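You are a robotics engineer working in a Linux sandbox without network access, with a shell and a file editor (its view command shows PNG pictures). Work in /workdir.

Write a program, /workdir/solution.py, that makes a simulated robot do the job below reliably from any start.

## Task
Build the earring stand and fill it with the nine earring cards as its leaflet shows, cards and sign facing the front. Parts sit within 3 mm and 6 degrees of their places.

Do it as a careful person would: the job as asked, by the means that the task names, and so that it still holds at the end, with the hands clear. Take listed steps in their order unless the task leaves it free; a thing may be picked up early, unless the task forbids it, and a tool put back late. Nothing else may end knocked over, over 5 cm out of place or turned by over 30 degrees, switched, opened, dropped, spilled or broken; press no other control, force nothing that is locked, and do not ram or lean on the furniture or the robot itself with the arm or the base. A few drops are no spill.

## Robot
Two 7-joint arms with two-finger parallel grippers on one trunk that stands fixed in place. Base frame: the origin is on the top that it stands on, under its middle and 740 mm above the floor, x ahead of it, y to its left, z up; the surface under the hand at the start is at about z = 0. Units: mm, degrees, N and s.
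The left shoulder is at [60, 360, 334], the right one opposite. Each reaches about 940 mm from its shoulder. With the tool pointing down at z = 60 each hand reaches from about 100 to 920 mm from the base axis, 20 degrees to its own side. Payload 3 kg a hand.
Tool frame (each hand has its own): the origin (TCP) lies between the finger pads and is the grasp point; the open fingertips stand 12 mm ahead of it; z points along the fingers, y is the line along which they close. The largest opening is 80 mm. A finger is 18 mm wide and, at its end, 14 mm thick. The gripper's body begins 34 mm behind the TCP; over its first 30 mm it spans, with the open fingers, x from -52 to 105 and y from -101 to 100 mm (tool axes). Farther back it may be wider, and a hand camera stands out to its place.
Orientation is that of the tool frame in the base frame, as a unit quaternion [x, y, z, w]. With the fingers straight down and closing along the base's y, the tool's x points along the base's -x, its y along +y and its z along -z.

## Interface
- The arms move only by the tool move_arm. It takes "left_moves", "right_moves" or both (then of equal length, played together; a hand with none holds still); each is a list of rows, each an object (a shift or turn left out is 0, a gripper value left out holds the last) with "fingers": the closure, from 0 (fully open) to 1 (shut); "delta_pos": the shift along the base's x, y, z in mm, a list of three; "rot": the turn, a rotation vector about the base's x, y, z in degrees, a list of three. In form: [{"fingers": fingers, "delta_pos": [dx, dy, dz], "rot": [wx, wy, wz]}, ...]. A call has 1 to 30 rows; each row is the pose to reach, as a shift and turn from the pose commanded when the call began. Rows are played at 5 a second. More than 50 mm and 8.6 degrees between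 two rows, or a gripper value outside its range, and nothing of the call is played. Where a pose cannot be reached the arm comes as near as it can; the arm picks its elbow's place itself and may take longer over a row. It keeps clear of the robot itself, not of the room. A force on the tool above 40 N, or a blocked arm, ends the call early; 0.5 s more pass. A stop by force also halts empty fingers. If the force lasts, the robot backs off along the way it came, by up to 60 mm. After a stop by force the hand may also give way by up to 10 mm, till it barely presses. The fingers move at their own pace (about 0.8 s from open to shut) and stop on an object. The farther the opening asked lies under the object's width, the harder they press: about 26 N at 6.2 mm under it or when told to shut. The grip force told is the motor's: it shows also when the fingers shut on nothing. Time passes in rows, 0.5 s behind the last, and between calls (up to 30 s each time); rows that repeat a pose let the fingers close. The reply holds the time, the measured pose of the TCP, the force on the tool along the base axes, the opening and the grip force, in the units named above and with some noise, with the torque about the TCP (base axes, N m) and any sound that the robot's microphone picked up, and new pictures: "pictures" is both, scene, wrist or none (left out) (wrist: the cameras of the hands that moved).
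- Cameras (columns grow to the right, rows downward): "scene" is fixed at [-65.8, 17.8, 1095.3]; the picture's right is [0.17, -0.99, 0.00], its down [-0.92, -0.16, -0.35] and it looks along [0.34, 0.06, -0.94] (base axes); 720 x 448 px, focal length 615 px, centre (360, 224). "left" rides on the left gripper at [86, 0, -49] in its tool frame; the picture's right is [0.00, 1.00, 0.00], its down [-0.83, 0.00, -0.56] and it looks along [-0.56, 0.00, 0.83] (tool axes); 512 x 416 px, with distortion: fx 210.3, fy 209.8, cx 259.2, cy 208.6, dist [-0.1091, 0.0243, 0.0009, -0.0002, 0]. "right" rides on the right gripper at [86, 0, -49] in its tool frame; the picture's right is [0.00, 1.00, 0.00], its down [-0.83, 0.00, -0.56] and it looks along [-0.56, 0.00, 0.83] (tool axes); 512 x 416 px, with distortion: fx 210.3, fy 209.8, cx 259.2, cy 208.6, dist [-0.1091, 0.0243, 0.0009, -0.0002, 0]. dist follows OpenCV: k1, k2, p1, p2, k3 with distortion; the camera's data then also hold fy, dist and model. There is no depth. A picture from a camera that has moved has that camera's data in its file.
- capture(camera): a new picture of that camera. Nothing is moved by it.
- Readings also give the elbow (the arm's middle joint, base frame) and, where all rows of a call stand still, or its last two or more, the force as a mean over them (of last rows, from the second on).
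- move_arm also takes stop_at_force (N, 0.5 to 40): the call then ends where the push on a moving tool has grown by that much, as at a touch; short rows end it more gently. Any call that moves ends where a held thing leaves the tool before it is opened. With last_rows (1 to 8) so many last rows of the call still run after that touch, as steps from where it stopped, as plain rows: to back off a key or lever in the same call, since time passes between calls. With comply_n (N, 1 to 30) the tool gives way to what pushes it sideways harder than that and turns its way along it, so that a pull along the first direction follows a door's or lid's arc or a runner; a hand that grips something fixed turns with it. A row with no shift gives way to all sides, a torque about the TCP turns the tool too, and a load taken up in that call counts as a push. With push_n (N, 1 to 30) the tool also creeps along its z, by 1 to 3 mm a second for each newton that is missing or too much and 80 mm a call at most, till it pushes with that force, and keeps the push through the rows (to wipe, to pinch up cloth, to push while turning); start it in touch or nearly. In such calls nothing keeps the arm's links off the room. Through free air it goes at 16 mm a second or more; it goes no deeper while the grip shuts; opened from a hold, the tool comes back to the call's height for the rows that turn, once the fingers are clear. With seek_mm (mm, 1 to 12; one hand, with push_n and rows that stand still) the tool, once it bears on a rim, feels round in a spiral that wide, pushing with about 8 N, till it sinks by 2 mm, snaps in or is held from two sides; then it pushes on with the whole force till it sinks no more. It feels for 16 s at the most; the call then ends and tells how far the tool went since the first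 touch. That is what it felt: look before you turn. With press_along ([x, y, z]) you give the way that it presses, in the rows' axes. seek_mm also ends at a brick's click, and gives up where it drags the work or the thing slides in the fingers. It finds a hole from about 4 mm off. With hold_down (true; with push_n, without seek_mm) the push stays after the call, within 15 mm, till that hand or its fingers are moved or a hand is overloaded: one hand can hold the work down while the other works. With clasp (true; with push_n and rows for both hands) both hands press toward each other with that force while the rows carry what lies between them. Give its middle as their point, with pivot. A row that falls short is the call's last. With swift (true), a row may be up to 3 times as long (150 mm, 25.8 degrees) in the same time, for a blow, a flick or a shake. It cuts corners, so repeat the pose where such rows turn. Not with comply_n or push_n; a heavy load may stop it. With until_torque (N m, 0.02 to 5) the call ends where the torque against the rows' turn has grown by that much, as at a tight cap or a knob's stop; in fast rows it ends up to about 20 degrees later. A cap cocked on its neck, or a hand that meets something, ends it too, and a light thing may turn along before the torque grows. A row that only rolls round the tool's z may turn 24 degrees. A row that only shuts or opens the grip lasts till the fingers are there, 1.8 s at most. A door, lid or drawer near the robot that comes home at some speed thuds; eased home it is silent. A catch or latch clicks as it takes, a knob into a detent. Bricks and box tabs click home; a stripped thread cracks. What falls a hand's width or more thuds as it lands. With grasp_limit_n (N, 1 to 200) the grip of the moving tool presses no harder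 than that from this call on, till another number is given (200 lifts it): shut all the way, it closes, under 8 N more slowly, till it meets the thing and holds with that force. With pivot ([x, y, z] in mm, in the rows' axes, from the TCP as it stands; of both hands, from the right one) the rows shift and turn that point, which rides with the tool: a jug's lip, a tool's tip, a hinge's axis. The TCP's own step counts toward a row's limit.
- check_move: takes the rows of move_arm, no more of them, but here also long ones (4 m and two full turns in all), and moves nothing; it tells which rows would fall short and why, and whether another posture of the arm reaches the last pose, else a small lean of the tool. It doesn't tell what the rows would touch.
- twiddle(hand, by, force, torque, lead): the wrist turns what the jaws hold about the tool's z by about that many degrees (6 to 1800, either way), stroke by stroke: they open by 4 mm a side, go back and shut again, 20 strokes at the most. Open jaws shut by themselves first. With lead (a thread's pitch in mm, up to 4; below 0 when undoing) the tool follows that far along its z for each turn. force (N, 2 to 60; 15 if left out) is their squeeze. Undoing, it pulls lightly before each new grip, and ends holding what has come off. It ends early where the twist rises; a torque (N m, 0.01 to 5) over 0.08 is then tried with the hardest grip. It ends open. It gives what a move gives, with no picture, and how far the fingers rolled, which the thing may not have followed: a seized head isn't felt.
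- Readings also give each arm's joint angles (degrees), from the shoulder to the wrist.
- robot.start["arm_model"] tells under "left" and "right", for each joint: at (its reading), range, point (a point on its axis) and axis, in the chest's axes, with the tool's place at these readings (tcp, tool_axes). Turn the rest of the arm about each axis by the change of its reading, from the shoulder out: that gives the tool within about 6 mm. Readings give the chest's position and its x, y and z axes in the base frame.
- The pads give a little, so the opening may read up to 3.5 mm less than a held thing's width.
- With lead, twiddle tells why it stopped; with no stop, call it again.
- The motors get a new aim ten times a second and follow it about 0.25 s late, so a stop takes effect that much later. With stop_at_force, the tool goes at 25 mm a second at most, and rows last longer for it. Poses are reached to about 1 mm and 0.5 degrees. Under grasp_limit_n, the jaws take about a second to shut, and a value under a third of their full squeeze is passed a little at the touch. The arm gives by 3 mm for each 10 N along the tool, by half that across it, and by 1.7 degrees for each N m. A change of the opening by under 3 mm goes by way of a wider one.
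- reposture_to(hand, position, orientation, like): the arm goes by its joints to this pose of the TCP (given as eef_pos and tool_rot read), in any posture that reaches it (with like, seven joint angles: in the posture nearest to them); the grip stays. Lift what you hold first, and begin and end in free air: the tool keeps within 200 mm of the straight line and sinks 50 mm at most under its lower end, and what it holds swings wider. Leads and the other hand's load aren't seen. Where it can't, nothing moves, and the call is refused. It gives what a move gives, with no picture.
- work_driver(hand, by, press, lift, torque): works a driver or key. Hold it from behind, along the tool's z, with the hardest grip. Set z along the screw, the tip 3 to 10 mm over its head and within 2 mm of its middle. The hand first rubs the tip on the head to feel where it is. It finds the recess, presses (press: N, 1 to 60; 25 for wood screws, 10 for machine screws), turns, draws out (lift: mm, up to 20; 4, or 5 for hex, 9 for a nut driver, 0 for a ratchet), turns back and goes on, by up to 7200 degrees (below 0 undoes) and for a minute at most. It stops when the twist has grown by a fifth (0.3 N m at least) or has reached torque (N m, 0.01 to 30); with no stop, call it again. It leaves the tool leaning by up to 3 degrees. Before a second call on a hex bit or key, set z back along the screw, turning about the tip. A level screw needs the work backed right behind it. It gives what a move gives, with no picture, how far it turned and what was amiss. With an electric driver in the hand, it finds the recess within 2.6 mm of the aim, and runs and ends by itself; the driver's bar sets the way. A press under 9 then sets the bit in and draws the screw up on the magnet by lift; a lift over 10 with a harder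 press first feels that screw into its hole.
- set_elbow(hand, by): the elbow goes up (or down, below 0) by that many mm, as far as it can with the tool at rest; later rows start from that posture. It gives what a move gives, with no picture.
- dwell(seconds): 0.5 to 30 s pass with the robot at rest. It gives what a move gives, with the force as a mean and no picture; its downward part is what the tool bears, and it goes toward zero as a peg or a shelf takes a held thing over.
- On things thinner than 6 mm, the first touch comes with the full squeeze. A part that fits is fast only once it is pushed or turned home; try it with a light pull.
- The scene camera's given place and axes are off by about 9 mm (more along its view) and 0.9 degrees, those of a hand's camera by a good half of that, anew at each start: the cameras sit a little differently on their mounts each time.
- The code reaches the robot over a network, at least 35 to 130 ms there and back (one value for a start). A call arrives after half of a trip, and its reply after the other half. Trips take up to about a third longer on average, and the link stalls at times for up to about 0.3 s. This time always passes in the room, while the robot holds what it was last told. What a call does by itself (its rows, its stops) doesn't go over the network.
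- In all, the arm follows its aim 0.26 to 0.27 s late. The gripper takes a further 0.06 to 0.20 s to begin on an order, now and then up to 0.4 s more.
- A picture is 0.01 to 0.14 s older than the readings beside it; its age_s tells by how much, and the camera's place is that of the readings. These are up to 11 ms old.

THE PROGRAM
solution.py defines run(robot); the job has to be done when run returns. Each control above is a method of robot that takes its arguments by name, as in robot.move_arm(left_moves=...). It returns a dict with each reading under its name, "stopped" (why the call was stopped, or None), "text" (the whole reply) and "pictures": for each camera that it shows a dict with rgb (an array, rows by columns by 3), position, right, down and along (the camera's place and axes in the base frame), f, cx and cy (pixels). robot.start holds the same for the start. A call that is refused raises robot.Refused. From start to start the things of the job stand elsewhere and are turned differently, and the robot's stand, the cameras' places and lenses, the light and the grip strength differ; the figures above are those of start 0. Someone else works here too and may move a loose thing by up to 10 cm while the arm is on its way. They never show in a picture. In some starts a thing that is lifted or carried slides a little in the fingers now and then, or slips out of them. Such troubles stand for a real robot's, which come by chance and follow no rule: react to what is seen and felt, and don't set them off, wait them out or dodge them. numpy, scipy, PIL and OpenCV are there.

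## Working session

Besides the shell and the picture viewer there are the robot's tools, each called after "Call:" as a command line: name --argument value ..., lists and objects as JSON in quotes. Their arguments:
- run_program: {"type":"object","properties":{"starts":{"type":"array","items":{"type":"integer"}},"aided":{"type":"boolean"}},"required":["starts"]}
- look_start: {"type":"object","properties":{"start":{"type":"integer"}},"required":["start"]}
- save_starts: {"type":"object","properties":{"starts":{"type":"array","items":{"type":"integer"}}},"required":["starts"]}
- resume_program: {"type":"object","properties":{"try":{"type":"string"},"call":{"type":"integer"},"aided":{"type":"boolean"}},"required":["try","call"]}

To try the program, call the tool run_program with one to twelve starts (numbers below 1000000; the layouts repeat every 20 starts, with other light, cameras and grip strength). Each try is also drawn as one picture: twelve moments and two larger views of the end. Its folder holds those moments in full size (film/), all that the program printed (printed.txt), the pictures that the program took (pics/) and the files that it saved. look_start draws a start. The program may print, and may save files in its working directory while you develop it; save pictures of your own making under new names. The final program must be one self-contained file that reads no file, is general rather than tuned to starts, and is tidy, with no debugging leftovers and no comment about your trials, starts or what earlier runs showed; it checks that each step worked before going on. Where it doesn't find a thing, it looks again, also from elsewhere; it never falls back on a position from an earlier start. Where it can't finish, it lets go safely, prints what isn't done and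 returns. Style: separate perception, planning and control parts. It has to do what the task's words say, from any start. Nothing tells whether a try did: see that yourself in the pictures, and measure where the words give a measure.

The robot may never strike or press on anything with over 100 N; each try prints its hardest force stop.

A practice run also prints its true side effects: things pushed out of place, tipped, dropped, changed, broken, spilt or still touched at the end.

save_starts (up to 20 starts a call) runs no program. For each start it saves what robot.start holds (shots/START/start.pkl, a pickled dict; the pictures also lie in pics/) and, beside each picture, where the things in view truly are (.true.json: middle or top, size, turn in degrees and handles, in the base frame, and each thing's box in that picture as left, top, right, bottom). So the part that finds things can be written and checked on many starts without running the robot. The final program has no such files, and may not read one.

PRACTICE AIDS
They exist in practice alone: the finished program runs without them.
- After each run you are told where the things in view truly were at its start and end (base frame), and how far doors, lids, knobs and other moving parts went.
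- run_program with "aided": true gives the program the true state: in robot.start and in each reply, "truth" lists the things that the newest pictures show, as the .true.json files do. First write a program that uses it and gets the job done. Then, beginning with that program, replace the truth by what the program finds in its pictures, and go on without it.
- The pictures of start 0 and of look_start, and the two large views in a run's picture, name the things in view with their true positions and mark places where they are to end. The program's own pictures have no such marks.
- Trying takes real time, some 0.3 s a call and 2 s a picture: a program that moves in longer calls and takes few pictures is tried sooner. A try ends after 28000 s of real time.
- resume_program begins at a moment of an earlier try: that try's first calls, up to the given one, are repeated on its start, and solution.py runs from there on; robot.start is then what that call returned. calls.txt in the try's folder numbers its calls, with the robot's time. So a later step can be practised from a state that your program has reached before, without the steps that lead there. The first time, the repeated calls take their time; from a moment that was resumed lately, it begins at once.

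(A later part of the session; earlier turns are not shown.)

```bash
cd /workdir; cat dev/src/40_control.py
```

```text
# ======================================================================================================
# Control
# ======================================================================================================

TOUCHED, LOST, SHORT, LEANT = "as much as was asked", "left the tool", "out of reach", "leant on something"


def rows_to(start, goal, pace):
    """The rows of a straight move by `pace` mm a row, and two more in which the tool settles."""
    step = np.r_[goal[:3, 3] - start[:3, 3], six_of(goal @ inverse(start))[3:]]
    count = int(np.clip(np.ceil(max(length(step[:3]) / pace, length(step[3:]) / 3)), 1, 28))
    return [{"delta_pos": (step[:3] * share).tolist(), "rot": (step[3:] * share).tolist()}
            for share in np.minimum(np.arange(1, count + 3) / count, 1)]


def has_leant(arm, reply):
    return any(arm.hand in line and LEANT in line for line in reply["text"].splitlines())


class Driver:
    """Moves the arms, takes pictures and keeps the scene in step with the readings."""

    def __init__(self, robot):
        self.robot = robot
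        start = robot.start
        arms = {hand: Arm(hand, Chain(start["arm_model"][hand], start["chest position"])) for hand in HANDS}
        self.scene = Scene(arms)
        self.read(start)
        for arm in arms.values():
            arm.aim = arm.tool

    def read(self, reply, warned=False):
        """Takes the readings over, and notices a load that is gone. A card is hardly thicker than the opening's noise,
        so unless the robot has warned of a loss, the fingers must be all but shut for that."""
        for hand, arm in self.scene.arms.items():
            arm.tool = pose_of(reply[hand + "_eef_pos"], Rotation.from_quat(reply[hand + "_tool_rot"]).as_matrix())
            arm.joints = np.array(reply[hand + "_joint angles"], float)
            arm.opening = reply[hand + "_width"]
            arm.force = np.array(reply.get(hand + "_mean force", reply[hand + "_wrist_force"]))
        if arm := self.scene.loaded_arm():
            part = arm.load
            part.pose = arm.tool @ arm.grip
            if arm.opening < (0.45 if warned else 0.15) * part.shape.size.min():
                arm.load, part.pose = None, shift(z=-part.corners[:, 2].min()) @ part.pose
                raise Trouble(f"the {part.name} slipped out of the fingers")

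    def hindrance(self, reply, arm, goal):
        """Reads the reply to a move. Returns what stopped the move or cut it short, or None."""
        hindrance = reply["stopped"] or (SHORT if SHORT in reply["text"] else None)
        try:
            self.read(reply)
        finally:
            arm.aim = arm.tool if hindrance else goal
        if hindrance and LOST in hindrance:
            self.read(self.robot.dwell(seconds=1.0), warned=True)
        return hindrance

    def play(self, arm, rows, goal, **options):
        return self.hindrance(self.robot.move_arm(**{arm.hand + "_moves": rows}, **options), arm, goal)

    def turn_joints(self, arm, joints):
        tool = arm.chain.tools(joints)[0]
        reply = self.robot.reposture_to(hand=arm.hand, position=tool[:3, 3].tolist(), like=joints.tolist(),
                                        orientation=Rotation.from_matrix(tool[:3, :3]).as_quat().tolist())
        if hindrance := self.hindrance(reply, arm, tool):
            return hindrance
        return LEANT if has_leant(arm, reply) and has_leant(arm, self.robot.dwell(seconds=0.5)) else None

    def rest(self):
        self.read(self.robot.dwell(seconds=0.5))

    def look(self, arm):
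        return self.view_in(self.robot.capture(camera=arm.hand), arm)

    def view_in(self, reply, arm):
        picture = reply["pictures"][arm.hand]
        axes = Rotation.from_matrix(np.transpose([picture[key] for key in ("right", "down", "along")])).as_matrix()
        tool = pose_of(arm.tool[:3, 3], axes @ GIVEN_MOUNT[:3, :3].T)
        own = Solids.join([HAND, finger_solids(arm.opening)]).at(tool)
        cover = Solids.join([own, Solids.balls(arm.chain.foot()), self.scene.partner(arm).solids()])
        return View(picture, tool, arm.mount, cover, table_colour_in(self.robot.start["pictures"][arm.hand]))

    def reposture(self, arm, joints, halvings=3):
        """Turns the joints evenly to a posture, in smaller steps if that is refused. Tells whether the arm got there.
        An arm that meets something goes back."""
        start = arm.joints
        try:
            hindrance = self.turn_joints(arm, joints)
        except self.robot.Refused:
            return halvings > 0 and all(self.reposture(arm, step, halvings - 1) for step in ((start + joints) / 2, joints))
        if hindrance and LOST not in hindrance:
            arm.knocks.append(arm.joints)
            with contextlib.suppress(self.robot.Refused):
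                self.turn_joints(arm, start)
            raise Knock(f"the {arm.hand} arm was stopped on its way")
        return not hindrance and arm.chain.are_alike(arm.joints, joints)

    def travel(self, arm, goal):
        """Takes the arm to a posture through free air. Tells whether it got there."""
        barred = []
        while len(barred) < 4:
            route = Router(self.scene, arm, goal, barred).route()
            if route is None:
                break
            legs = itertools.pairwise([arm.joints, *route])
            missed = next((leg for leg in legs if not self.reposture(arm, leg[1])), None)
            if missed is None:
                return True
            barred.append(missed)
        return False

    def go(self, arm, goal):
        if not self.travel(arm, goal):
            raise Trouble(f"the {arm.hand} arm finds no way")

    def glide(self, arm, goal, pace=6.0, guard=None):
        """Moves the tool straight to a pose, by `pace` mm a row.
        With a guard, tells whether a push of so many N, or the end of the arm's reach, stopped it."""
        start = arm.aim
        hindrance = self.play(arm, rows_to(start, goal, pace), goal, **({"stop_at_force": guard} if guard else {}))
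        if guard and hindrance and (TOUCHED in hindrance or hindrance == SHORT):
            way = unit((goal - start)[:3, 3])
            on_line = pose_of(start[:3, 3] + way * dot(way, (arm.tool - start)[:3, 3]), arm.tool[:3, :3])
            arm.aim = on_line if apart(on_line, arm.tool)[0] < 2 else arm.tool
            return True
        if hindrance and LOST in hindrance:
            return self.glide(arm, goal, pace, guard)
        if hindrance or max(apart(arm.tool, goal)) > 6:
            raise Knock(f"the {arm.hand} hand did not get through")
        return False

    def wipe(self, arm, slide, force):
        """Moves the tool along while it keeps pressing down; slowly at first, so that it can follow a slope."""
        for stretch, pace in ((20 * unit(slide), 0.7), (slide - 20 * unit(slide), 3)):
            goal = shift(*stretch) @ arm.aim
            hindrance = self.play(arm, rows_to(arm.aim, goal, pace), goal, push_n=force, press_along=[0, 0, -1])
            arm.aim = arm.tool
            if hindrance:
                raise Knock(f"the {arm.hand} hand did not get through")

    def feel_slope(self, arm):
        """Presses the load lightly onto what it has met. Returns the way in which that pushes it aside:
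        zero if it stands on a flat, None if it has come free."""
        start = arm.aim
        for down in (1.2, 2.4):
            self.glide(arm, shift(z=-down) @ start, 0.6)
            self.rest()
            if arm.force[2] > 2:
                break
        push = arm.force * (1, 1, 0)
        if arm.force[2] < 0.8:
            return None
        self.glide(arm, shift(z=0.5) @ start)
        return unit(push) * (length(push) > 0.5)

    def feel_seat(self, arm):
        """Tells whether the load stands on something, or does so a little lower down."""
        return arm.force[2] > 1.5 or self.glide(arm, shift(z=-2.5) @ arm.aim, 0.5, guard=2) or arm.force[2] > 1.5

    def set_fingers(self, arm, opening):
        for _ in range(2):
            if abs(opening - arm.opening) < 1 or not self.play(arm, [{"fingers": 1 - opening / WIDEST}] * 2, arm.aim):
                return

    def grip(self, arm, part, grasp):
        """Shuts the fingers on the part, which they bring to their middle, and checks its width."""
        off = six_of(inverse(gripping_pose(part, grasp)) @ arm.tool) * (1, 0, 1, 0, 1, 0)
        self.set_fingers(arm, 0)
        if not max(grasp.width - 3.5, 0.4 * grasp.width) < arm.opening < grasp.width + 2.5:
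            self.set_fingers(arm, grasp.opening)
            raise Trouble(f"the fingers missed the {part.name}")
        self.scene.partner(arm).load = part.carrier = None
        arm.load, arm.grasp, arm.grip = part, grasp, inverse(grasp.pose @ motion(off))

    def release(self, arm, part, retreat):
        """Opens the fingers, well clear of the part if there is room for that on the way to the retreat."""
        obstacles = self.scene.obstacles(arm, [part])
        way = [between(arm.tool, retreat, share) for share in np.linspace(0, 1, 7)]
        openings = np.minimum(arm.grasp.width + np.array([40, 26, RELEASE]), WIDEST).tolist()
        roomy = (opening for opening in openings if hand_room(finger_solids(opening), way, obstacles).min() > 5)
        arm.load = None
        self.set_fingers(arm, next(roomy, openings[-1]))

    def park(self, arm):
        return arm.chain.are_alike(arm.joints, PARKED) or self.travel(arm, PARKED)

    def make_way_for(self, arm):
        """Parks the other arm. This one steps aside for it if need be."""
        partner = self.scene.partner(arm)
        if not (self.park(partner) or self.park(arm) and self.park(partner)):
            raise Trouble(f"the {partner.hand} arm finds no way aside")

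    def aim_camera(self, arm, sights, subjects=(), partner_postures=None):
        """Takes the hand's camera to where it comes near one of the wishes. Tells whether it got there."""
        options = heapq.merge(*(viewpoints(self.scene, arm, sight, subjects, partner_postures) for sight in sights), key=cost_of)
        return any(self.travel(arm, joints) for _, joints in itertools.islice(options, 5))

    def clear_look(self, arm):
        """A picture from where the hand is, once it is at rest, with empty fingers wide open if there is room."""
        roomy = hand_room(finger_solids(WIDEST), [arm.tool], self.scene.obstacles(arm))[0] > 8
        if roomy and not arm.load and arm.opening < WIDEST - 2:
            self.set_fingers(arm, WIDEST)
        else:
            self.rest()
        return self.look(arm)
```

```bash
cd /workdir; cat dev/src/50_survey.py
```

```text
# ======================================================================================================
# The job
# ======================================================================================================

# Until the table has been seen, the arms keep out of where the tallest parts and the leaflets could be.
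UNSEEN = Solids.boxes([(190, 900, -1000, 1000, 0, 225), (550, 900, -1000, 1000, 0, 285)])
KIT = {BASE: 1, HOLDER: 1, RACK: 1, RAIL: 3, SIGN: 1}
WIDER = (0, 1, 3, 8, 8)
OVERVIEW = 410, (560, 170)
ALL_ROUND = ((0, 85), (50, 50), (-50, 50), (180, 55))


class Survey:
    """Finds the kit, the leaflets and how the cameras sit on the hands, and finds things again that have moved."""

    def __init__(self, driver):
        self.driver, self.scene, self.views, self.vouched = driver, driver.scene, [], None
        self.mounts = [arm.mount for arm in self.scene.arms.values()]
        self.other_angles = itertools.cycle(((0, 0), (40, -8), (-40, -15)))

    def take(self, sights_of):
        """Each arm in turn takes the pictures that sights_of(arm) wishes for."""
        views = []
        for arm in sorted(self.scene.arms.values(), key=lambda arm: -length(arm.joints - PARKED)):
            self.driver.make_way_for(arm)
            views += [self.driver.clear_look(arm) for sight in sights_of(arm) if self.driver.aim_camera(arm, [sight])]
        self.views += views
        return views

    def overview(self, x, ys):
        return self.take(lambda arm: [Sight((x, y * arm.side, 0), 0, 90, 440, swing=10, roll_cost=2) for y in ys])

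    def circle(self, base, wishes):
        def sights(arm):
            ahead = base.middle - arm.chain.shoulder
            azimuth = np.degrees(np.arctan2(ahead[1], ahead[0]))
            return [Sight(carry(base.pose, BASE.corners[1::2] + 2 * Z), azimuth + swung, dip, distance, 20, roll, 4)
                    for swung, dip, distance, roll in wishes]
        return self.take(sights)

    def missing(self, shape):
        return KIT[shape] - sum(thing.shape is shape for thing in self.scene.things)

    def find_all(self, shapes):
        """Finds the things of these shapes, looking from further places while one is missing."""
        builders = {BASE: base_at, HOLDER: holder_at, RACK: lambda pose: rack_at(pose, self.views),
                    RAIL: lambda pose: [Thing("rail", RAIL, pose)], SIGN: lambda pose: [Thing("sign", SIGN, pose)]}
        for x, ys in ((0, ()), (300, (700, 370, 40)), (520, (650, 330, 10))):
            if ys:
                self.overview(x, ys)
            chart = Chart(self.views)
            for shape in shapes:
                spots = chart.spots(shape)
                for _ in range(self.missing(shape)):
                    yaws = (0, 180) if shape is HOLDER else (0,)
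                    self.scene.things += find(builders[shape], spots, self.views, self.scene.things, yaws)
            if not any(map(self.missing, shapes)):
                return
        raise Trouble("a part of the kit was not found")

    def looks_at(self, point, distance, directions, subjects):
        """Yields a picture of the point from each direction (azimuth and dip), by the hand that gets there best."""
        for direction in directions:
            sight = Sight(point, *direction, distance)
            costs = {arm: cost_of(next(viewpoints(self.scene, arm, sight, subjects, [PARKED]), [np.inf])) + 9 * bool(arm.load)
                     for arm in self.scene.arms.values()}
            for arm in sorted(costs, key=costs.get):
                self.driver.make_way_for(arm)
                if self.driver.aim_camera(arm, [sight], subjects):
                    yield self.driver.clear_look(arm)
                    break

    def refit(self, thing, views, widenings=WIDER):
        """Fits the thing's group, flat on the table, to the pictures. Returns the agreement."""
        group = self.scene.group(thing)
        return locate(Freedom(group, shift(*group[0].middle[:2]), on_table(3, 1.5)), views, self.scene.things, (), widenings)

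    def is_in_place(self, thing, views):
        """Tells whether the pictures show the thing's group where it was. If they don't, it is found in new ones."""
        before, vouched, self.vouched = thing.pose, self.vouched is thing, None
        agreed = self.refit(thing, views, (0,) if vouched else WIDER)
        if vouched or agreed > FOUND and max(apart(before, thing.pose)) < 5:
            return True
        self.look_again(thing, before)
        return False

    def look_again(self, thing, expected):
        """Finds the thing's group in new pictures. If they show it at the expected pose, they vouch for it the next time."""
        self.find_moved(thing)
        self.vouched = thing if max(apart(expected, thing.pose)) < 5 else None

    def find_moved(self, thing):
        """Finds the group of a thing that may have been moved on the table."""
        group = self.scene.group(thing)
        carrier, others = group[0], [other for other in self.scene.things if other not in group]
        attitude = turn(z=-heading(carrier.pose)) @ shift(*-carrier.pose[:3, 3]) @ carrier.pose

        def build(pose):
            return [replace(member, pose=pose @ inverse(carrier.pose) @ member.pose) for member in group]

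        views, agreed = [], 0
        for view in self.looks_at(carrier.middle, 350, ALL_ROUND, self.scene.things):
            views.append(view)
            if (agreed := self.refit(thing, views)) > CERTAIN:
                return
            chart = Chart(views, carrier.middle[:2] - 280, carrier.middle[:2] + 280)
            spots = (min(spot, spun(spot, 180), key=lambda pose: apart(pose, carrier.pose)[1])
                     for spot in chart.spots(carrier.shape, attitude))
            found = find(build, spots, views, others)
            if found:
                for member, copy in zip(group, found):
                    member.pose = copy.pose
                return
        if carrier.shape in HANDLING:
            self.find_fallen(thing)
        elif agreed < FOUND:
            raise Trouble(f"the {carrier.name} is not to be found")

    def find_fallen(self, part, guesses=()):
        """Finds a part that may lie or lean anyhow. A pose is believed once pictures from nearby bear it out."""
        things, views, before = self.scene.things, [], part.pose
        others = [thing for thing in things if thing is not part]
        for distance in (240, 420):
            views += self.looks_at(part.middle, distance, np.add(ALL_ROUND, next(self.other_angles)), things)
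            chart = Chart(views, part.middle[:2] - 1.2 * distance, part.middle[:2] + 1.2 * distance)
            poses = itertools.chain([part.pose, *guesses], likely_poses(part, chart, others, self.scene.fixtures))
            for part.pose in views and best_fits(part, poses, views, things)[:3]:
                near = list(self.looks_at(part.middle, 130 + part.shape.size.max() / 3, ALL_ROUND[:3], [part]))
                if locate(anyhow(part), near + views[-4:], things, widenings=(0, 1)) > FOUND:
                    part.carrier = part.carrier if length(part.middle - carry(before, part.shape.middle)) < 10 else None
                    part.pose = rolled_level(part.pose) if part.shape is POST else part.pose
                    part.open_flips = part.shape.flips
                    settle_flip(part, near + views, things)
                    return
            part.pose = before
        raise Trouble(f"the {part.name} is not to be found")

    def look_over(self, without):
        """Finds all the loose things of the kit again but one."""
        views = self.overview(*OVERVIEW)
        for thing in self.scene.things:
            if not thing.carrier and thing is not without and thing.shape is not LEAFLET:
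                self.is_in_place(thing, best_views(views, thing.corners))

    def read_sign(self, sign):
        """Looks at the sign's sides until it is clear which one is lettered."""
        directions = [(heading(sign.pose) + azimuth, 45) for azimuth in (0, 180, 35, 145)]
        views, sign.open_flips = [], [turn(z=180)]
        for view in self.looks_at(carry(sign.pose, SIGN.inner[:12]), 190, directions, [sign]):
            if self.is_in_place(sign, [view]):
                views.append(view)
                settle_flip(sign, views, self.scene.things)
            if not sign.open_flips:
                return

    def run(self):
        scene = self.scene
        first = [self.driver.view_in(self.driver.robot.start, arm) for arm in scene.arms.values()]
        scene.fixtures = Solids.join([fixtures(Chart(first).far_edge() - 15), UNSEEN])
        self.overview(*OVERVIEW)
        self.find_all([BASE])
        base = scene.things[0]
        self.circle(base, ((0, 80, 340, 90), (0, 75, 340, 270), (0, 65, 420, 0)))
        for _ in range(2):
            calibrate(base, self.views, self.mounts)
        chart = Chart(self.views)
        scene.things += chart.leaflets()
        self.find_all([HOLDER, RACK, RAIL, SIGN])
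        known = Solids.join([solids_of(scene.things), *(Solids.balls(arm.chain.foot()) for arm in scene.arms.values())])
        scene.fixtures = Solids.join([fixtures(chart.far_edge() - 5), chart.clutter(known)])
        self.circle(base, ((-40, 45, 200, 180), (0, 75, 170, 90), (40, 45, 200, 180)))
        calibrate(base, self.views, self.mounts)
        self.read_sign(next(thing for thing in scene.things if thing.shape is SIGN))
        return base
```

```bash
cd /workdir; cat dev/src/51_build.py
```

```text
# The fingers keep a part flat between them, but it may slide and turn in that plane. By its edges it may twist too.
HELD = (0.7, 0.2, 0.7, 0.4, 0.5, 0.4), (1, 0, 1, 0, 1, 0)
HELD_EDGEWISE = (1.2, 0.2, 0.7, 0.6, 1.2, 0.6), (1, 0, 1, 0.7, 1, 0.7)
SHIFTS = ((0, 0), (0, 0), (1.5, 0), (-1.5, 0), (0, 2), (0, -2))
MOST_ACTIONS = 30


class Builder:
    """Fills the places of the stand in the leaflet's order. `touched` is the part that a hand was last at,
    until it has been seen at rest again."""

    def __init__(self, driver):
        self.driver, self.scene, self.survey = driver, driver.scene, Survey(driver)
        self.base, self.steps = None, leaflet_steps(None)
        self.touched = self.hold = self.examined = None
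        self.failures, self.knocked = [], False

    def fetch(self, part, arm, grasp, reach):
        """Looks at the part from right above it and takes it up, unless it has been moved."""
        driver = self.driver
        driver.make_way_for(arm)
        driver.set_fingers(arm, min(arm.opening, grasp.opening))
        driver.go(arm, reach.postures[0])
        if not self.survey.is_in_place(part, [driver.clear_look(arm)]):
            return
        self.touched, tool = part, gripping_pose(part, grasp)
        hover = reach.tools[0] @ inverse(reach.tools[1]) @ tool
        by_the_tips = carry(inverse(tool), part.corners)[:, 2].min() > 4
        driver.set_fingers(arm, grasp.opening)
        try:
            for pose, pace in ((raised(tool, 28), 5), (backed_off(tool, -4 * by_the_tips), 2.5)):
                if driver.glide(arm, pose, pace, guard=4) and (inverse(tool) @ arm.tool)[2, 3] < -2.5:
                    raise Knock(f"the fingers met something over the {part.name}")
            driver.grip(arm, part, grasp)
        finally:
            driver.glide(arm, hover)

    def measure_load(self, arm, views, anchors=()):
        """Finds how the part lies in the fingers. Returns how far it has slid or turned; infinity if it isn't made out."""
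        part, thought = arm.load, arm.grip
        freedom = Freedom([part], arm.tool, *(HELD_EDGEWISE if arm.grasp.edgewise else HELD))
        if locate(freedom, views, self.scene.things, anchors, (0, 2, 6, 14, 14, 30)) < FOUND:
            return np.inf
        if part.shape in (POST, RAIL):
            settle_ends(part, views, self.scene.things)
        settle_flip(part, views, self.scene.things)
        arm.grip = inverse(arm.tool) @ part.pose
        return max(apart(inverse(thought), inverse(arm.grip)))

    def examine(self, arm, posture):
        """Shows the load's broad side to the other camera and measures it. Returns how far it has slid, and the views."""
        driver, partner, part = self.driver, self.scene.partner(arm), arm.load
        driver.make_way_for(arm)
        driver.go(arm, posture)
        lookers = [arm] + [partner] * driver.aim_camera(partner, face_sights(part), [part])
        views = [driver.clear_look(looker) for looker in lookers]
        slid = self.measure_load(arm, views)
        if slid == np.inf:
            raise Trouble(f"the {part.name} can't be made out in the fingers")
        self.examined = self.hold
        return slid, views

    def hand_over(self, giver, grasp, give, take):
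        driver, taker, part = self.driver, self.scene.partner(giver), giver.load
        slid, views = self.examine(giver, give.postures[1])
        if slid > 6:
            return
        driver.set_fingers(taker, grasp.opening)
        driver.go(taker, take.postures[0])
        if self.measure_load(giver, views[1:] + [driver.clear_look(looker) for looker in (taker, giver)]) > 6:
            raise Trouble(f"the {part.name} has shifted in the fingers")
        tool = part.pose @ grasp.pose
        driver.set_fingers(taker, grasp.opening)
        try:
            if any(driver.glide(taker, backed_off(tool, distance), 3, guard=3) for distance in (35, 0)):
                raise Trouble(f"the {taker.hand} hand met something on its way to the {part.name}")
            driver.grip(taker, part, grasp)
            driver.release(giver, part, backed_off(giver.aim, BACK_OFF))
        finally:
            empty = taker if giver.load else giver
            driver.glide(empty, backed_off(empty.aim, BACK_OFF))

    def lower(self, arm, place, aside):
        """Lowers the part into its place, giving way to the chamfers that it meets. Tells whether it reaches its seat."""
        driver, push, part, tries = self.driver, HANDLING[place.shape].push, arm.load, 4
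        first, *way = place.tools_in(arm)
        if driver.glide(arm, aside @ first, 4, push):
            return False
        for tool in way:
            while driver.glide(arm, aside @ tool, 1.5, push) and (arm.tool - tool)[2, 3] > 1.5 and not place.is_down(part):
                slope, tries = driver.feel_slope(arm), tries - 1
                strayed = length((arm.tool - aside @ tool)[:2, 3]) > 4
                if strayed or not tries or slope is not None and not slope.any():
                    return False
                if slope is not None:
                    aside = shift(*0.7 * slope) @ aside
                    driver.glide(arm, shift(*0.7 * slope) @ arm.aim)
        return place.is_down(part) and driver.feel_seat(arm)

    def insert(self, arm, place, lookers):
        """Measures the part against the stand and sets it in, over and over until it sits; then lets go.
        Tells whether it got that far, which it doesn't if the stand or the part have shifted."""
        driver, part, hover, drift = self.driver, arm.load, arm.aim, np.zeros(2)
        for failed, aside in enumerate(SHIFTS):
            views = [driver.clear_look(looker) for looker in lookers]
            if not self.survey.is_in_place(self.base, views):
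                return False
            for bearer in place.bearers:
                self.measure_seated(bearer.part, views, (0, 1))
            slid = self.measure_load(arm, views, self.scene.group(self.base))
            if 6 < slid < np.inf or (slid > 2.5 or failed > 1) and self.examined != self.hold:
                self.examine(arm, showing(arm))
                return False
            try:
                if self.lower(arm, place, shift(*aside - drift)):
                    driver.release(arm, part, hover)
                    driver.glide(arm, between(arm.aim, hover, 0.25))
                    return True
                drift = 0.6 * ((arm.tool - arm.aim) @ arm.grip)[:2, 3]
            finally:
                driver.glide(arm, hover, 4)
        self.survey.look_again(self.base, self.base.pose)
        raise Trouble(f"the {place.name} does not go in")

    def measure_seated(self, part, views, widenings=WIDER):
        stand = [thing for thing in self.scene.group(self.base) if thing is not part]
        return locate(Freedom([part], part.pose, HANDLING[part.shape].play), views, self.scene.things, stand, widenings) > FOUND

    def accept(self, place):
        """Counts the place as filled if the part that was just seen at rest sits in it."""
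        part, self.touched = self.touched, None
        if place.holds(part):
            place.part, part.carrier = part, self.base

    def check(self, place, views, widenings=WIDER):
        """Looks for the touched part in its place."""
        self.touched.pose = place.at_rest()
        if self.measure_seated(self.touched, views, widenings):
            settle_flip(self.touched, views, self.scene.things)
            if place.has(self.touched):
                self.accept(place)

    def watch(self, arm, place, way):
        """Brings the other hand's camera beside the place, clear of this hand's way. Returns the arms that see it."""
        postures = [nearest_posture(arm.chain, tool, arm.joints) for tool in way]
        partner, wishes = self.scene.partner(arm), (place.sights(*wish) for wish in ((1, 20), (1.5, 35)))
        watched = any(self.driver.aim_camera(partner, sights, [self.touched], postures) for sights in wishes)
        return [arm] + [partner] * watched

    def deliver(self, arm, place, reach):
        driver = self.driver
        driver.make_way_for(arm)
        driver.go(arm, reach.postures[0])
        driver.glide(arm, reach.tools[-2], 5, HANDLING[place.shape].push)
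        lookers = self.watch(arm, place, reach.tools + place.tools_in(arm))
        if self.insert(arm, place, lookers):
            self.check(place, [driver.clear_look(looker) for looker in lookers])

    def come_with_shut_fingers(self, part, arm, reach):
        self.touched, self.hold = part, (part, arm, None)
        self.failures.append(self.hold)
        self.driver.make_way_for(arm)
        self.driver.set_fingers(arm, 0)
        self.driver.go(arm, reach.postures[0])

    def drag(self, part, arm, reach):
        """Sets the fingertips on a lying part and slides it along."""
        driver, (_, start, *_, end, _) = self.driver, reach.tools
        self.come_with_shut_fingers(part, arm, reach)
        try:
            if not driver.glide(arm, backed_off(start, -10), 2, guard=2) or apart(arm.tool, start)[0] > 10:
                raise Trouble(f"the fingers did not come down on the {part.name}")
            driver.wipe(arm, (end - start)[:3, 3], 3)
            part.pose = end @ inverse(start) @ laid_flat(part)
        finally:
            driver.glide(arm, backed_off(arm.aim, 40), 4)

    def straighten(self, place, part, arm, reach):
        """Nudges a part that leans the wrong way in its place."""
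        driver = self.driver
        self.come_with_shut_fingers(part, arm, reach)
        lookers = self.watch(arm, place, reach.tools)
        if not self.survey.is_in_place(self.base, [driver.clear_look(looker) for looker in lookers]):
            return
        hover, beside, pushed = reach.tools
        driver.set_fingers(arm, 0)
        try:
            if driver.glide(arm, beside, 2, guard=3):
                raise Trouble(f"the fingers met something beside the {part.name}")
            driver.glide(arm, pushed, 0.8, guard=3)
            driver.glide(arm, beside, 3)
        finally:
            driver.glide(arm, hover, 4)
        self.check(place, [driver.clear_look(looker) for looker in lookers])

    def leaning_in(self, place):
        return next(filter(place.has, self.scene.things), None)

    def set_down(self, arm):
        """Lowers the load onto a free stretch of the table and lets go of it."""
        driver, part = self.driver, arm.load
        driver.make_way_for(arm)
        for reach in itertools.islice(ways_down(self.scene, arm), 4):
            if driver.travel(arm, reach.postures[0]):
                driver.glide(arm, shift(z=-15) @ reach.tools[1], 3, guard=3)
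                driver.release(arm, part, reach.tools[0])
                driver.glide(arm, reach.tools[0])
                return
        raise Trouble(f"there is nowhere to set the {part.name} down")

    def advance(self, place):
        """Takes the next action that brings a part nearer to the place. Tells whether there is one."""
        if self.knocked:
            self.knocked = False
            self.survey.look_over(self.touched)
        elif arm := self.scene.loaded_arm():
            self.hold = arm.load, arm, arm.grasp
            relay = Relay(self.scene, arm.load, place, self.failures)
            hopeful = self.failures.count(self.hold) < 4
            if handover := hopeful and relay.handover(arm):
                self.hand_over(arm, *handover)
            elif hopeful and relay.failed and self.examined != self.hold:
                self.examine(arm, showing(arm))
            elif reach := hopeful and relay.delivery(arm):
                self.deliver(arm, place, reach)
            else:
                self.set_down(arm)
        elif self.touched:
            self.survey.find_fallen(self.touched, [place.at_rest()])
            self.accept(place)
        elif (part := self.leaning_in(place)) and (nudge := Relay(self.scene, part, place, self.failures).nudge()):
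            self.straighten(place, part, *nudge)
        elif option := next(fetches_for(self.scene, place, self.failures), None):
            self.hold = option[1][:3]
            self.fetch(*option[1])
        elif drag := next(drags_for(self.scene, place, self.failures), None):
            self.drag(*drag)
        else:
            return False
        return True

    def fill(self, place):
        """Works at the place until it is filled. A part that is in it and can't be made to lean otherwise is left so."""
        for _ in range(MOST_ACTIONS):
            try:
                if place.part or not self.advance(place):
                    break
            except Trouble as trouble:
                print(f"{place.name}: {trouble}")
                self.failures.append(self.hold)
                self.examined, self.knocked = None, isinstance(trouble, Knock)
        place.part = place.part or not self.touched and self.leaning_in(place)
        if not place.part:
            raise Trouble(f"the {place.name} could not be set in")
        place.part.carrier = self.base

    def inspect(self):
        """Looks over the cards and the sign, which rest on all else, and sets right what no longer sits well.
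        Tells whether nothing had to be touched."""
        places = [place for place in itertools.chain(*self.steps) if place.part and place.shape not in (CHEEK, RAIL, POST)]
        if not places:
            return True
        views = list(self.survey.looks_at(self.base.middle + 100 * Z, 300, ((35, 35), (-35, 35)), self.scene.things))
        self.survey.is_in_place(self.base, views)
        hold = self.hold
        for place in places:
            self.touched, place.part.carrier, place.part = place.part, None, None
            self.check(place, views, (0, 1, 3))
            self.fill(place)
        return self.hold is hold

    def run(self):
        self.base = self.survey.run()
        self.steps = leaflet_steps(self.base)
        for step in self.steps:
            while empty := [place for place in step if not place.part]:
                self.fill(easiest_order(self.scene, empty)[1][0])
            for _ in range(3):
                if self.inspect():
                    break

    def wind_up(self):
        """Sets down what is still held, takes the hands clear and tells what isn't done."""
        with contextlib.suppress(Trouble):
            if arm := self.scene.loaded_arm():
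                self.set_down(arm)
        for arm in self.scene.arms.values():
            with contextlib.suppress(Trouble):
                self.driver.make_way_for(arm)
        missing = [place.name for place in itertools.chain(*self.steps) if not place.part]
        print("Not done: " + ", ".join(missing) if missing else "The stand is built and filled.")


def run(robot):
    builder = Builder(Driver(robot))
    try:
        builder.run()
    except (Trouble, robot.Refused) as trouble:
        print(f"Stopping: {trouble}")
    finally:
        builder.wind_up()
```

```bash
cd /workdir; cat dev/src/34_transfers.py
```

```text
RELEASE = 12.0
BACK_OFF = 55.0
HANDOVER_COST = 7.0


def gripping_pose(part, grasp):
    """Where the tool has to be. A part that leans in a slot will be set upright by the fingers."""
    upright = shift(*part.pose[:3, 3]) @ turn(z=heading(part.pose))
    tool = (upright if part.carrier and not grasp.edgewise else part.pose) @ grasp.pose
    return tool @ turn_about((0, np.sign(grasp.rock) * grasp.width / 2, tool[2, 3]), x=grasp.rock)


def raised(tool, distance):
    """The tool moved as nearly upward as it can go with a part between its open fingers."""
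    across = tool[:3, 1]
    return shift(*(distance * unit(Z - across * across[2] - 0.02 * tool[:3, 2]))) @ tool


@dataclass
class Reach:
    """A straight way for a hand, from a pose in free air to one at the work: the poses, postures and cost."""
    tools: list
    postures: list
    cost: float


class Reacher:
    """Judges straight ways for one arm that handles a part. The other arm is parked, or in the given postures."""

    def __init__(self, scene, arm, part, partner_postures=None):
        cards = [thing for thing in scene.things if thing.shape in CARDS.values() and thing is not part]
        firm = scene.obstacles(arm, [part, *cards], partner_postures or [PARKED])
        self.arm, self.part, self.deliveries = arm, part, {}
        # A card in a slot rocks out of the way: a little at any time, and farther for the hand's body if need be.
        self.obstacles = Solids.join([firm, solids_of(cards).grown(-3)])
        self.give = 3.0 * (np.arange(len(self.obstacles.radius)) >= len(firm.radius))

    def reach(self, way, opening, tips=0.0):
        """The Reach along that way, or None. The fingers may meet something with their last `tips` mm."""
        hand = hand_solids(opening, FINGERTIP - tips)
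        gaps = hand.at([*way, between(*way[-2:], 0.5)]).gaps(self.obstacles, 15).reshape(len(way) + 1, -1, len(self.give))
        body, fingers = gaps[:, :-6].min(), gaps[:, -6:].min()
        found = np.all(gaps[:, :-6] + self.give > 2) and fingers > 1.5 and best_postures(self.arm, way, hand, self.obstacles)
        tightness = 3 * (1 - body / 15) ** 2 + 6 * max(2 - body, 0) + 3 * max(1 - fingers / 5, 0) ** 2
        return Reach(way, found[1], tightness + found[0]) if found else None

    def fetch(self, grasp):
        """The way to take the part with that grasp, or None. A part that lies flat is taken with the tips on the ground."""
        tool = gripping_pose(self.part, grasp)
        tips = 4.5 if abs(self.part.pose[2, 2]) < 0.5 else 0.0
        if tool[2, 2] > 0.1 or grasp.rock and self.part.corners[:, 2].min() > 3:
            return None
        reaches = [self.reach([raised(tool, lift), tool], grasp.opening, tips) for lift in (60, 36)]
        return min(filter(None, reaches), key=lambda reach: reach.cost + (reach is reaches[1]), default=None)

    def stroke(self, tool, slide=None):
        """The way to set the tips of the shut fingers down at that pose, slide them along and lift them; or None."""
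        way = [tool] if slide is None else [shift(*share * slide) @ tool for share in np.linspace(0, 1, 7)]
        return self.reach([backed_off(way[0], 40), *way, backed_off(way[-1], 40)], 0, tips=6)

    def delivery(self, place, grasp):
        """The way to set the part in its place with that grasp, or None."""
        poses = [turn(z=yaw) @ grasp.pose for yaw in HANDLING[place.shape].yaws]
        key = place, min(tuple(pose.round(2).ravel()) for pose in poses)
        if key not in self.deliveries:
            reaches = [self.reach([place.above(place.hover) @ pose, place.above(0) @ pose], grasp.width + RELEASE)
                       for pose in poses if abs(pose[2, 1]) < 0.1]
            self.deliveries[key] = min(filter(None, reaches), key=lambda reach: reach.cost, default=None)
        return self.deliveries[key]


def meeting_poses(giver, held, taken):
    """(Cost, pose) for the poses of a part between the arms at which each hand comes from its own side.
    A card is hard to make out if it faces the ceiling's light."""
    glare = 3 * (giver.load.shape in CARDS.values())
    wrists = [carry(grasp.pose, -150 * Z) for grasp in (held, taken)]
    level = pose_of((0, 0, 0), Rotation.align_vectors([giver.side * Y], [wrists[0] - wrists[1]])[0].as_matrix())
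    level = level @ shift(*-(held.pose + taken.pose)[:3, 3] / 2)
    poses = []
    for x, z, yaw, roll in itertools.product((330, 420, 510), (230, 310, 400), both_ways(0, 25), range(0, 360, 30)):
        pose = shift(x, 0, z) @ turn(z=yaw) @ turn(y=roll) @ level
        pointing = (pose @ (held.pose + taken.pose))[:3, 2] / 2
        poses.append((z / 150 + abs(yaw) / 50 - 2 * dot(pointing, unit(X - Z)) + glare * pose[2, 0] ** 4, pose))
    return sorted(poses, key=cost_of)[:120]


def upper_face(part):
    """The normal, in the part's frame, of the face that looks most nearly upward."""
    return max(np.r_[np.eye(3), -np.eye(3)], key=lambda normal: dot(part.pose[2, :3], normal))


def laid_flat(part):
    """The pose of the part once it has sunk flat onto the table."""
    levelling = Rotation.align_vectors([Z], [part.pose[:3, :3] @ upper_face(part)])[0].as_rotvec(degrees=True)
    level = turn_about(part.middle, *levelling) @ part.pose
    return shift(z=-carry(level, part.shape.corners)[:, 2].min()) @ level


def presses_on(part):
    """Yields (cost, tool pose) for the ways to set the shut fingers' tips on the part's upper face."""
    shape, normal = part.shape, upper_face(part)
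    for shares in lattice(*([0.5 * side] if side else both_ways(0, 0.35 * (size > 40)) for side, size in zip(normal, shape.size))):
        point = shape.middle + shares * shape.size
        if shape.solids.distances([point]).min() < 0.1:
            for yaw, lean, tilt in itertools.product(range(0, 360, 30), both_ways(0, 15, 30, 45), both_ways(0, 15, 30)):
                attitude = turn(z=yaw) @ turn(y=180 + lean) @ turn(x=tilt)
                tip = -np.sign(attitude[2, :3].round(3)) * (FINGER_FLANK, FINGER_FLANK, FINGERTIP)
                yield (6 * length(shares - normal / 2) + abs(lean) / 20 + abs(tilt) / 10,
                       shift(*carry(part.pose, point)) @ attitude @ shift(*-tip))


def slides_of(scene, part):
    """Yields the straight slides on which a lying part runs into nothing, the shortest first."""
    others = Solids.join([scene.fixtures, solids_of(thing for thing in scene.things if thing is not part)])
    body = part.shape.solids.at(shift(z=3) @ part.pose)
    least = np.minimum(body.gaps(others, 1).min(0), 0) - 6
    for distance, azimuth in itertools.product((40, 70, 110, 160), range(0, 360, 15)):
        way = [shift(*gone * radial(azimuth)) for gone in range(10, distance + 1, 10)]
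        if np.all(body.at(way).gaps(others, 1) > least):
            yield distance * radial(azimuth)


class Relay:
    """Plans how a part gets to its place: in the hand that takes it up, or passed from hand to hand.
    A hold is an arm with a grasp; `failures` are the (part, arm, grasp) with which something has gone wrong."""

    def __init__(self, scene, part, place, failures=()):
        self.scene, self.part, self.place = scene, part, place
        self.failed = [hold for other, *hold in failures if other is part]
        self.reachers = {arm: Reacher(scene, arm, part) for arm in scene.arms.values()}

    def penalty(self, arm, grasp):
        return sum(2 + 4 * (failed_grasp is grasp) for failed_arm, failed_grasp in self.failed if failed_arm is arm)

    def holds(self):
        """Yields (cost still to come, hold) for the holds from which the part can get to its place, the cheapest first."""
        queue, order, done = [], itertools.count(), set()

        def put(cost, stage, *hold):
            if hold not in done or stage == "passed on":
                heapq.heappush(queue, (cost, next(order), stage, hold))

        for arm, grasp in itertools.product(self.reachers, HANDLING[self.part.shape].grasps):
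            put(grasp.cost + self.penalty(arm, grasp), "untried", arm, grasp)
        while queue:
            cost, _, stage, (arm, grasp) = heapq.heappop(queue)
            if stage == "untried":
                reach = self.reachers[arm].delivery(self.place, grasp)
                if reach:
                    put(cost + reach.cost, "good", arm, grasp)
            elif stage == "passed on":
                giver = self.scene.partner(arm)
                for other in sharing(self.part.shape, grasp):
                    put(cost + other.cost + self.penalty(giver, other), "good", giver, other)
            elif (arm, grasp) not in done:
                done.add((arm, grasp))
                yield cost, (arm, grasp)
                put(cost + HANDOVER_COST, "passed on", arm, grasp)

    def fetches(self):
        """Yields (cost, (part, arm, grasp, reach)) for the ways to take the part up."""
        def work_out(hold):
            reach = self.reachers[hold[0]].fetch(hold[1])
            return reach and (reach.cost, (self.part, *hold, reach))

        return cheapest_first(self.holds(), work_out)

    def may_poke(self):
        """Whether it is still worth while to try shut fingers on the part."""
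        return sum(grasp is None for _, grasp in self.failed) < 4

    def nudge(self):
        """(Arm, reach) for pushing the top of the part, which leans in its place, to where it belongs; or None.
        The shut fingers come down beside it and push with their flank."""
        shape, rest = self.part.shape, self.place.at_rest()
        off = carry(inverse(rest) @ self.part.pose, shape.high * Z)[0]
        side = np.sign(off)

        def work_out(option):
            arm, pushed = option
            beside = shift(*(off + 5 * side) * self.place.base.pose[:3, 0]) @ pushed
            reach = self.reachers[arm].reach([backed_off(beside, 35), beside, pushed], 0)
            return reach and (reach.cost, (arm, reach))

        options = [(abs(y) / 15 + lean / 15 + abs(tilt) / 15 + self.penalty(arm, None),
                    (arm, rest @ shift(side * shape.high[0], y, shape.high[2]) @ turn(y=-lean)
                     @ shift(side * FINGER_FLANK, 0, FINGERTIP - 8) @ turn(x=tilt) @ turn(z=yaw) @ turn(y=180)))
                   for arm, y, lean, tilt, yaw in
                   itertools.product(self.reachers, both_ways(0, 24), (0, 15, 30), both_ways(0, 20, 40), (0, 180))]
        return next(cheapest_first(sorted(options * self.may_poke(), key=cost_of), work_out), (0, None))[1]

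    def would_be_in_reach(self, pose):
        """Whether the part could be taken up if it lay there."""
        moved = replace(self.part, pose=pose)
        things = [moved if thing is self.part else thing for thing in self.scene.things]
        return not overlaps(moved, things) and any(Relay(replace(self.scene, things=things), moved, self.place).fetches())

    def drag(self):
        """(Arm, reach) for dragging the part, which lies where it can't be gripped, to where it can; or None.
        The shut fingers press on it with their tips."""
        def work_out(option):
            reach = self.reachers[option[0]].stroke(option[1])
            return reach and (reach.cost, option)

        options = [(cost + self.penalty(arm, None), (arm, tool)) for cost, tool in presses_on(self.part) for arm in self.reachers]
        presses = list(itertools.islice(cheapest_first(sorted(options * self.may_poke(), key=cost_of), work_out), 25))
        flat = laid_flat(self.part)
        for slide in slides_of(self.scene, self.part) if presses else ():
            strokes = ((arm, self.reachers[arm].stroke(tool, slide)) for _, (arm, tool) in presses)
            ends = (shift(*share * slide) @ turn_about(self.part.middle, z=yaw) @ flat for share, yaw in ((0.9, -10), (1, 10)))
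            if (found := next(filter(all, strokes), None)) and all(map(self.would_be_in_reach, ends)):
                return found
        return None

    def delivery(self, arm):
        """The way to set the load in its place, or None. If there is room, it begins so high up
        that even a load that has turned in the fingers is above the stand."""
        reacher = self.reachers[arm]
        reach = reacher.delivery(self.place, arm.held)
        for lift in (15 + 0.65 * self.part.shape.size[2], 25) if reach else ():
            longer = reacher.reach([shift(z=lift) @ reach.tools[0], *reach.tools], arm.grasp.width + RELEASE)
            if longer and longer.cost < reach.cost + 1:
                return longer
        return reach

    def meeting(self, giver, grasp):
        """(Cost, (grasp, the giver's reach, the taker's reach)) for handing the part over to that grasp, or None.
        After each failure the hands meet elsewhere."""
        def work_out(pose):
            given, taken = ([backed_off(pose @ g.pose, BACK_OFF), pose @ g.pose] for g in (giver.held, grasp))
            reacher = self.reachers[giver]
            give = (hand_room(giver.gripper(), given, reacher.obstacles).min() > 25
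                    and reacher.reach(given, giver.grasp.opening))
            take = give and Reacher(self.scene, self.scene.partner(giver), self.part, give.postures[1:]).reach(taken, grasp.opening)
            return take and (give.cost + take.cost, (grasp, give, take))

        meetings = cheapest_first(meeting_poses(giver, giver.held, grasp), work_out)
        return [None, *itertools.islice(meetings, 1 + len(self.failed))][-1]

    def handover(self, giver):
        """(Grasp, the giver's reach, the taker's reach) for the best handover, or None if none is worth while."""
        direct, free = self.delivery(giver), sharing(self.part.shape, giver.held)
        limit = direct.cost + self.penalty(giver, giver.grasp) - HANDOVER_COST if direct else np.inf
        holds = itertools.takewhile(lambda hold: cost_of(hold) < limit, self.holds() if limit > 0 else ())
        grasps = (grasp for _, (arm, grasp) in holds if arm is not giver and grasp in free and not grasp.rock)
        meetings = (self.meeting(giver, grasp) for grasp in itertools.islice(grasps, 25))
        return next((meeting[1] for meeting in meetings if meeting), None)


def ways_down(scene, arm):
    """Yields reaches that bring the load down to the table, the farthest from other things first."""
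    reacher = Reacher(scene, arm, arm.load)
    height = max(carry(arm.grip, arm.load.shape.corners)[:, 2].max(), FINGERTIP)
    spots = lattice(range(260, 560, 50), arm.side * np.arange(-150, 500, 50), [0])
    room = solids_of(thing for thing in scene.things if thing is not arm.load).distances(spots).min(1)
    for spot, yaw in itertools.product(spots[np.argsort(-room)[:30]], range(0, 360, 90)):
        tool = shift(*spot) @ turn(z=yaw) @ turn(y=180)
        if reach := reacher.reach([backed_off(tool, height + 60), backed_off(tool, height + 5)], WIDEST):
            yield reach


def spares_for(scene, place):
    return [thing for thing in scene.things if thing.shape is place.shape and thing.carrier is not place.base]


def fetches_for(scene, place, failures=()):
    """Like Relay.fetches, for any spare part that suits the place. Parts that stand close to an arm's column
    count as cheaper, since they block their neighbours and can't be set in with just any grasp.
    So does a loose part that has given trouble, since it may lie in the way."""
    def fetches(part):
        distance = min(length((part.middle - arm.chain.shoulder)[:2]) for arm in scene.arms.values())
        bonus = np.interp(distance, (100, 208, 235), (16, 12, 0))
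        bonus += 25 * (not part.carrier and any(part in failure for failure in failures))
        return ((cost - bonus, fetch) for cost, fetch in Relay(scene, part, place, failures).fetches())

    return heapq.merge(*map(fetches, spares_for(scene, place)), key=cost_of)


def drags_for(scene, place, failures):
    """Yields (part, arm, reach) for the loose parts that suit the place and can be dragged into reach. A post would roll."""
    for part in spares_for(scene, place):
        if drag := not part.carrier and part.shape is not POST and Relay(scene, part, place, failures).drag():
            yield part, *drag


def easiest_order(scene, places):
    """The cost and the order in which the places are filled most easily, found by playing each order through."""
    orders = []
    for place in places:
        for cost, (part, *_) in itertools.islice(fetches_for(scene, place), 1):
            things = [replace(part, pose=place.at_rest(), carrier=place.base) if thing is part else thing
                      for thing in scene.things]
            further, order = easiest_order(replace(scene, things=things), [other for other in places if other is not place])
            orders.append((cost + further, [place] + order))
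    return min(orders, key=cost_of, default=(100 * len(places), places))
```

```bash
cd /workdir; ls runs/046_start134 | head -20; grep -n "fingers missed" -B14 -A4 runs/046_start134/dbg.txt | cut -c1-260; sed -n 876,882p runs/046_start134/calls.txt | cut -c1-250
```

```text
calls.txt
dbg.pkl
dbg.txt
film
film.png
pics
printed.txt
solution.py
352- glide 847 r togo [-0.14 0.58 -0.42] off [0.14 -0.58 0.42] [-0.04 0.12 -0.01] F [0.3, -0.5, 0.3] w 1.2
353- glide 848 r togo [-1.13 -0.02 -1.22] off [1.13 0.02 1.22] [-0.04 0.12 -0.01] F [0.6, 1.0, 0.2] w 1.2
354- glide 849 r togo [0.11 0.51 -0. ] off [-0.11 -0.51 0. ] [-0.13 -0.11 0.1 ] F [0.3, -0.3, -0.5] w 1.2
355- glide 850 r TOUCH togo [0.33 -0.19 -1.35] off [-0.16 0.33 0.02] [0. -0. -0.] F [-0.2, 0.4, 0.4] w 1.2
356- glide 851 r TOUCH togo [0.26 -1.03 -2.72] off [-0.26 1.03 0. ] [-0. -0. 0.] F [0.0, 0.1, 1.4] w 1.2
357- LOWER True h 0.0
358- fit125 daisy card [91, 92] [0.03 0.35 0.23 -0.14 -1.88 0.33] agree 0.92 doubt 0.75
359- flips daisy card [91, 92] [0.1 -0.02 0. 0. ] 
360- holds [0.41 0.35 0.23 -0.15 -6.38 0.33]
361-== left card on the bottom rail call 858 t 1414 snap 46
362- FETCH drop card [233.7 559.97 5. ] left grasp [0. 24. 65.] [0. -0.91 -0.41] w1.5 r0 cost 0.5 [-62. 26. -8. 138. 30. 82. 5.] call 858 t 1414 snap 47
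363- fit126 card block [93] [-0.29 -0.72 -0. -0. -0. 0.03] agree 0.83 doubt 0.95
364- glide 876 l togo [-0.52 0.98 -1.1 ] off [0.52 -0.98 1.1 ] [-0.26 0.13 0.07] F [-0.1, -0.4, -0.8] w 21.4
365- glide 877 l togo [0.47 -0.62 0.5 ] off [-0.47 0.62 -0.5 ] [-0.26 0.13 0.07] F [0.5, 0.2, -0.8] w 21.4
366:TROUBLE in fetch the fingers missed the drop card snap 48
367-NOTE find_fallen drop card [230.86 558.79 37.9 ] call 880 t 1452 snap 49
368- fit127 drop card [94, 95, 96, 97] [2.47 -1.48 -0.52 0.02 5.37 0.19] agree 0.85 doubt 1.12
369- fit128 drop card [94, 95, 96, 97] [0. 0. 0. 0. 0. 0.] agree 0.54 doubt 1.24
370- fit129 drop card [98, 99, 100, 94, 95, 96, 97] [-0.15 0.22 0.41 -0.03 -0.19 -0.37] agree 0.86 doubt 0.71
876 1443.5 s move_arm
877 1446.9 s move_arm
878 1448.1 s move_arm
879 1449.5 s move_arm
880 1452.5 s move_arm
881 1454.0 s reposture_to
882 1455.1 s reposture_to
```

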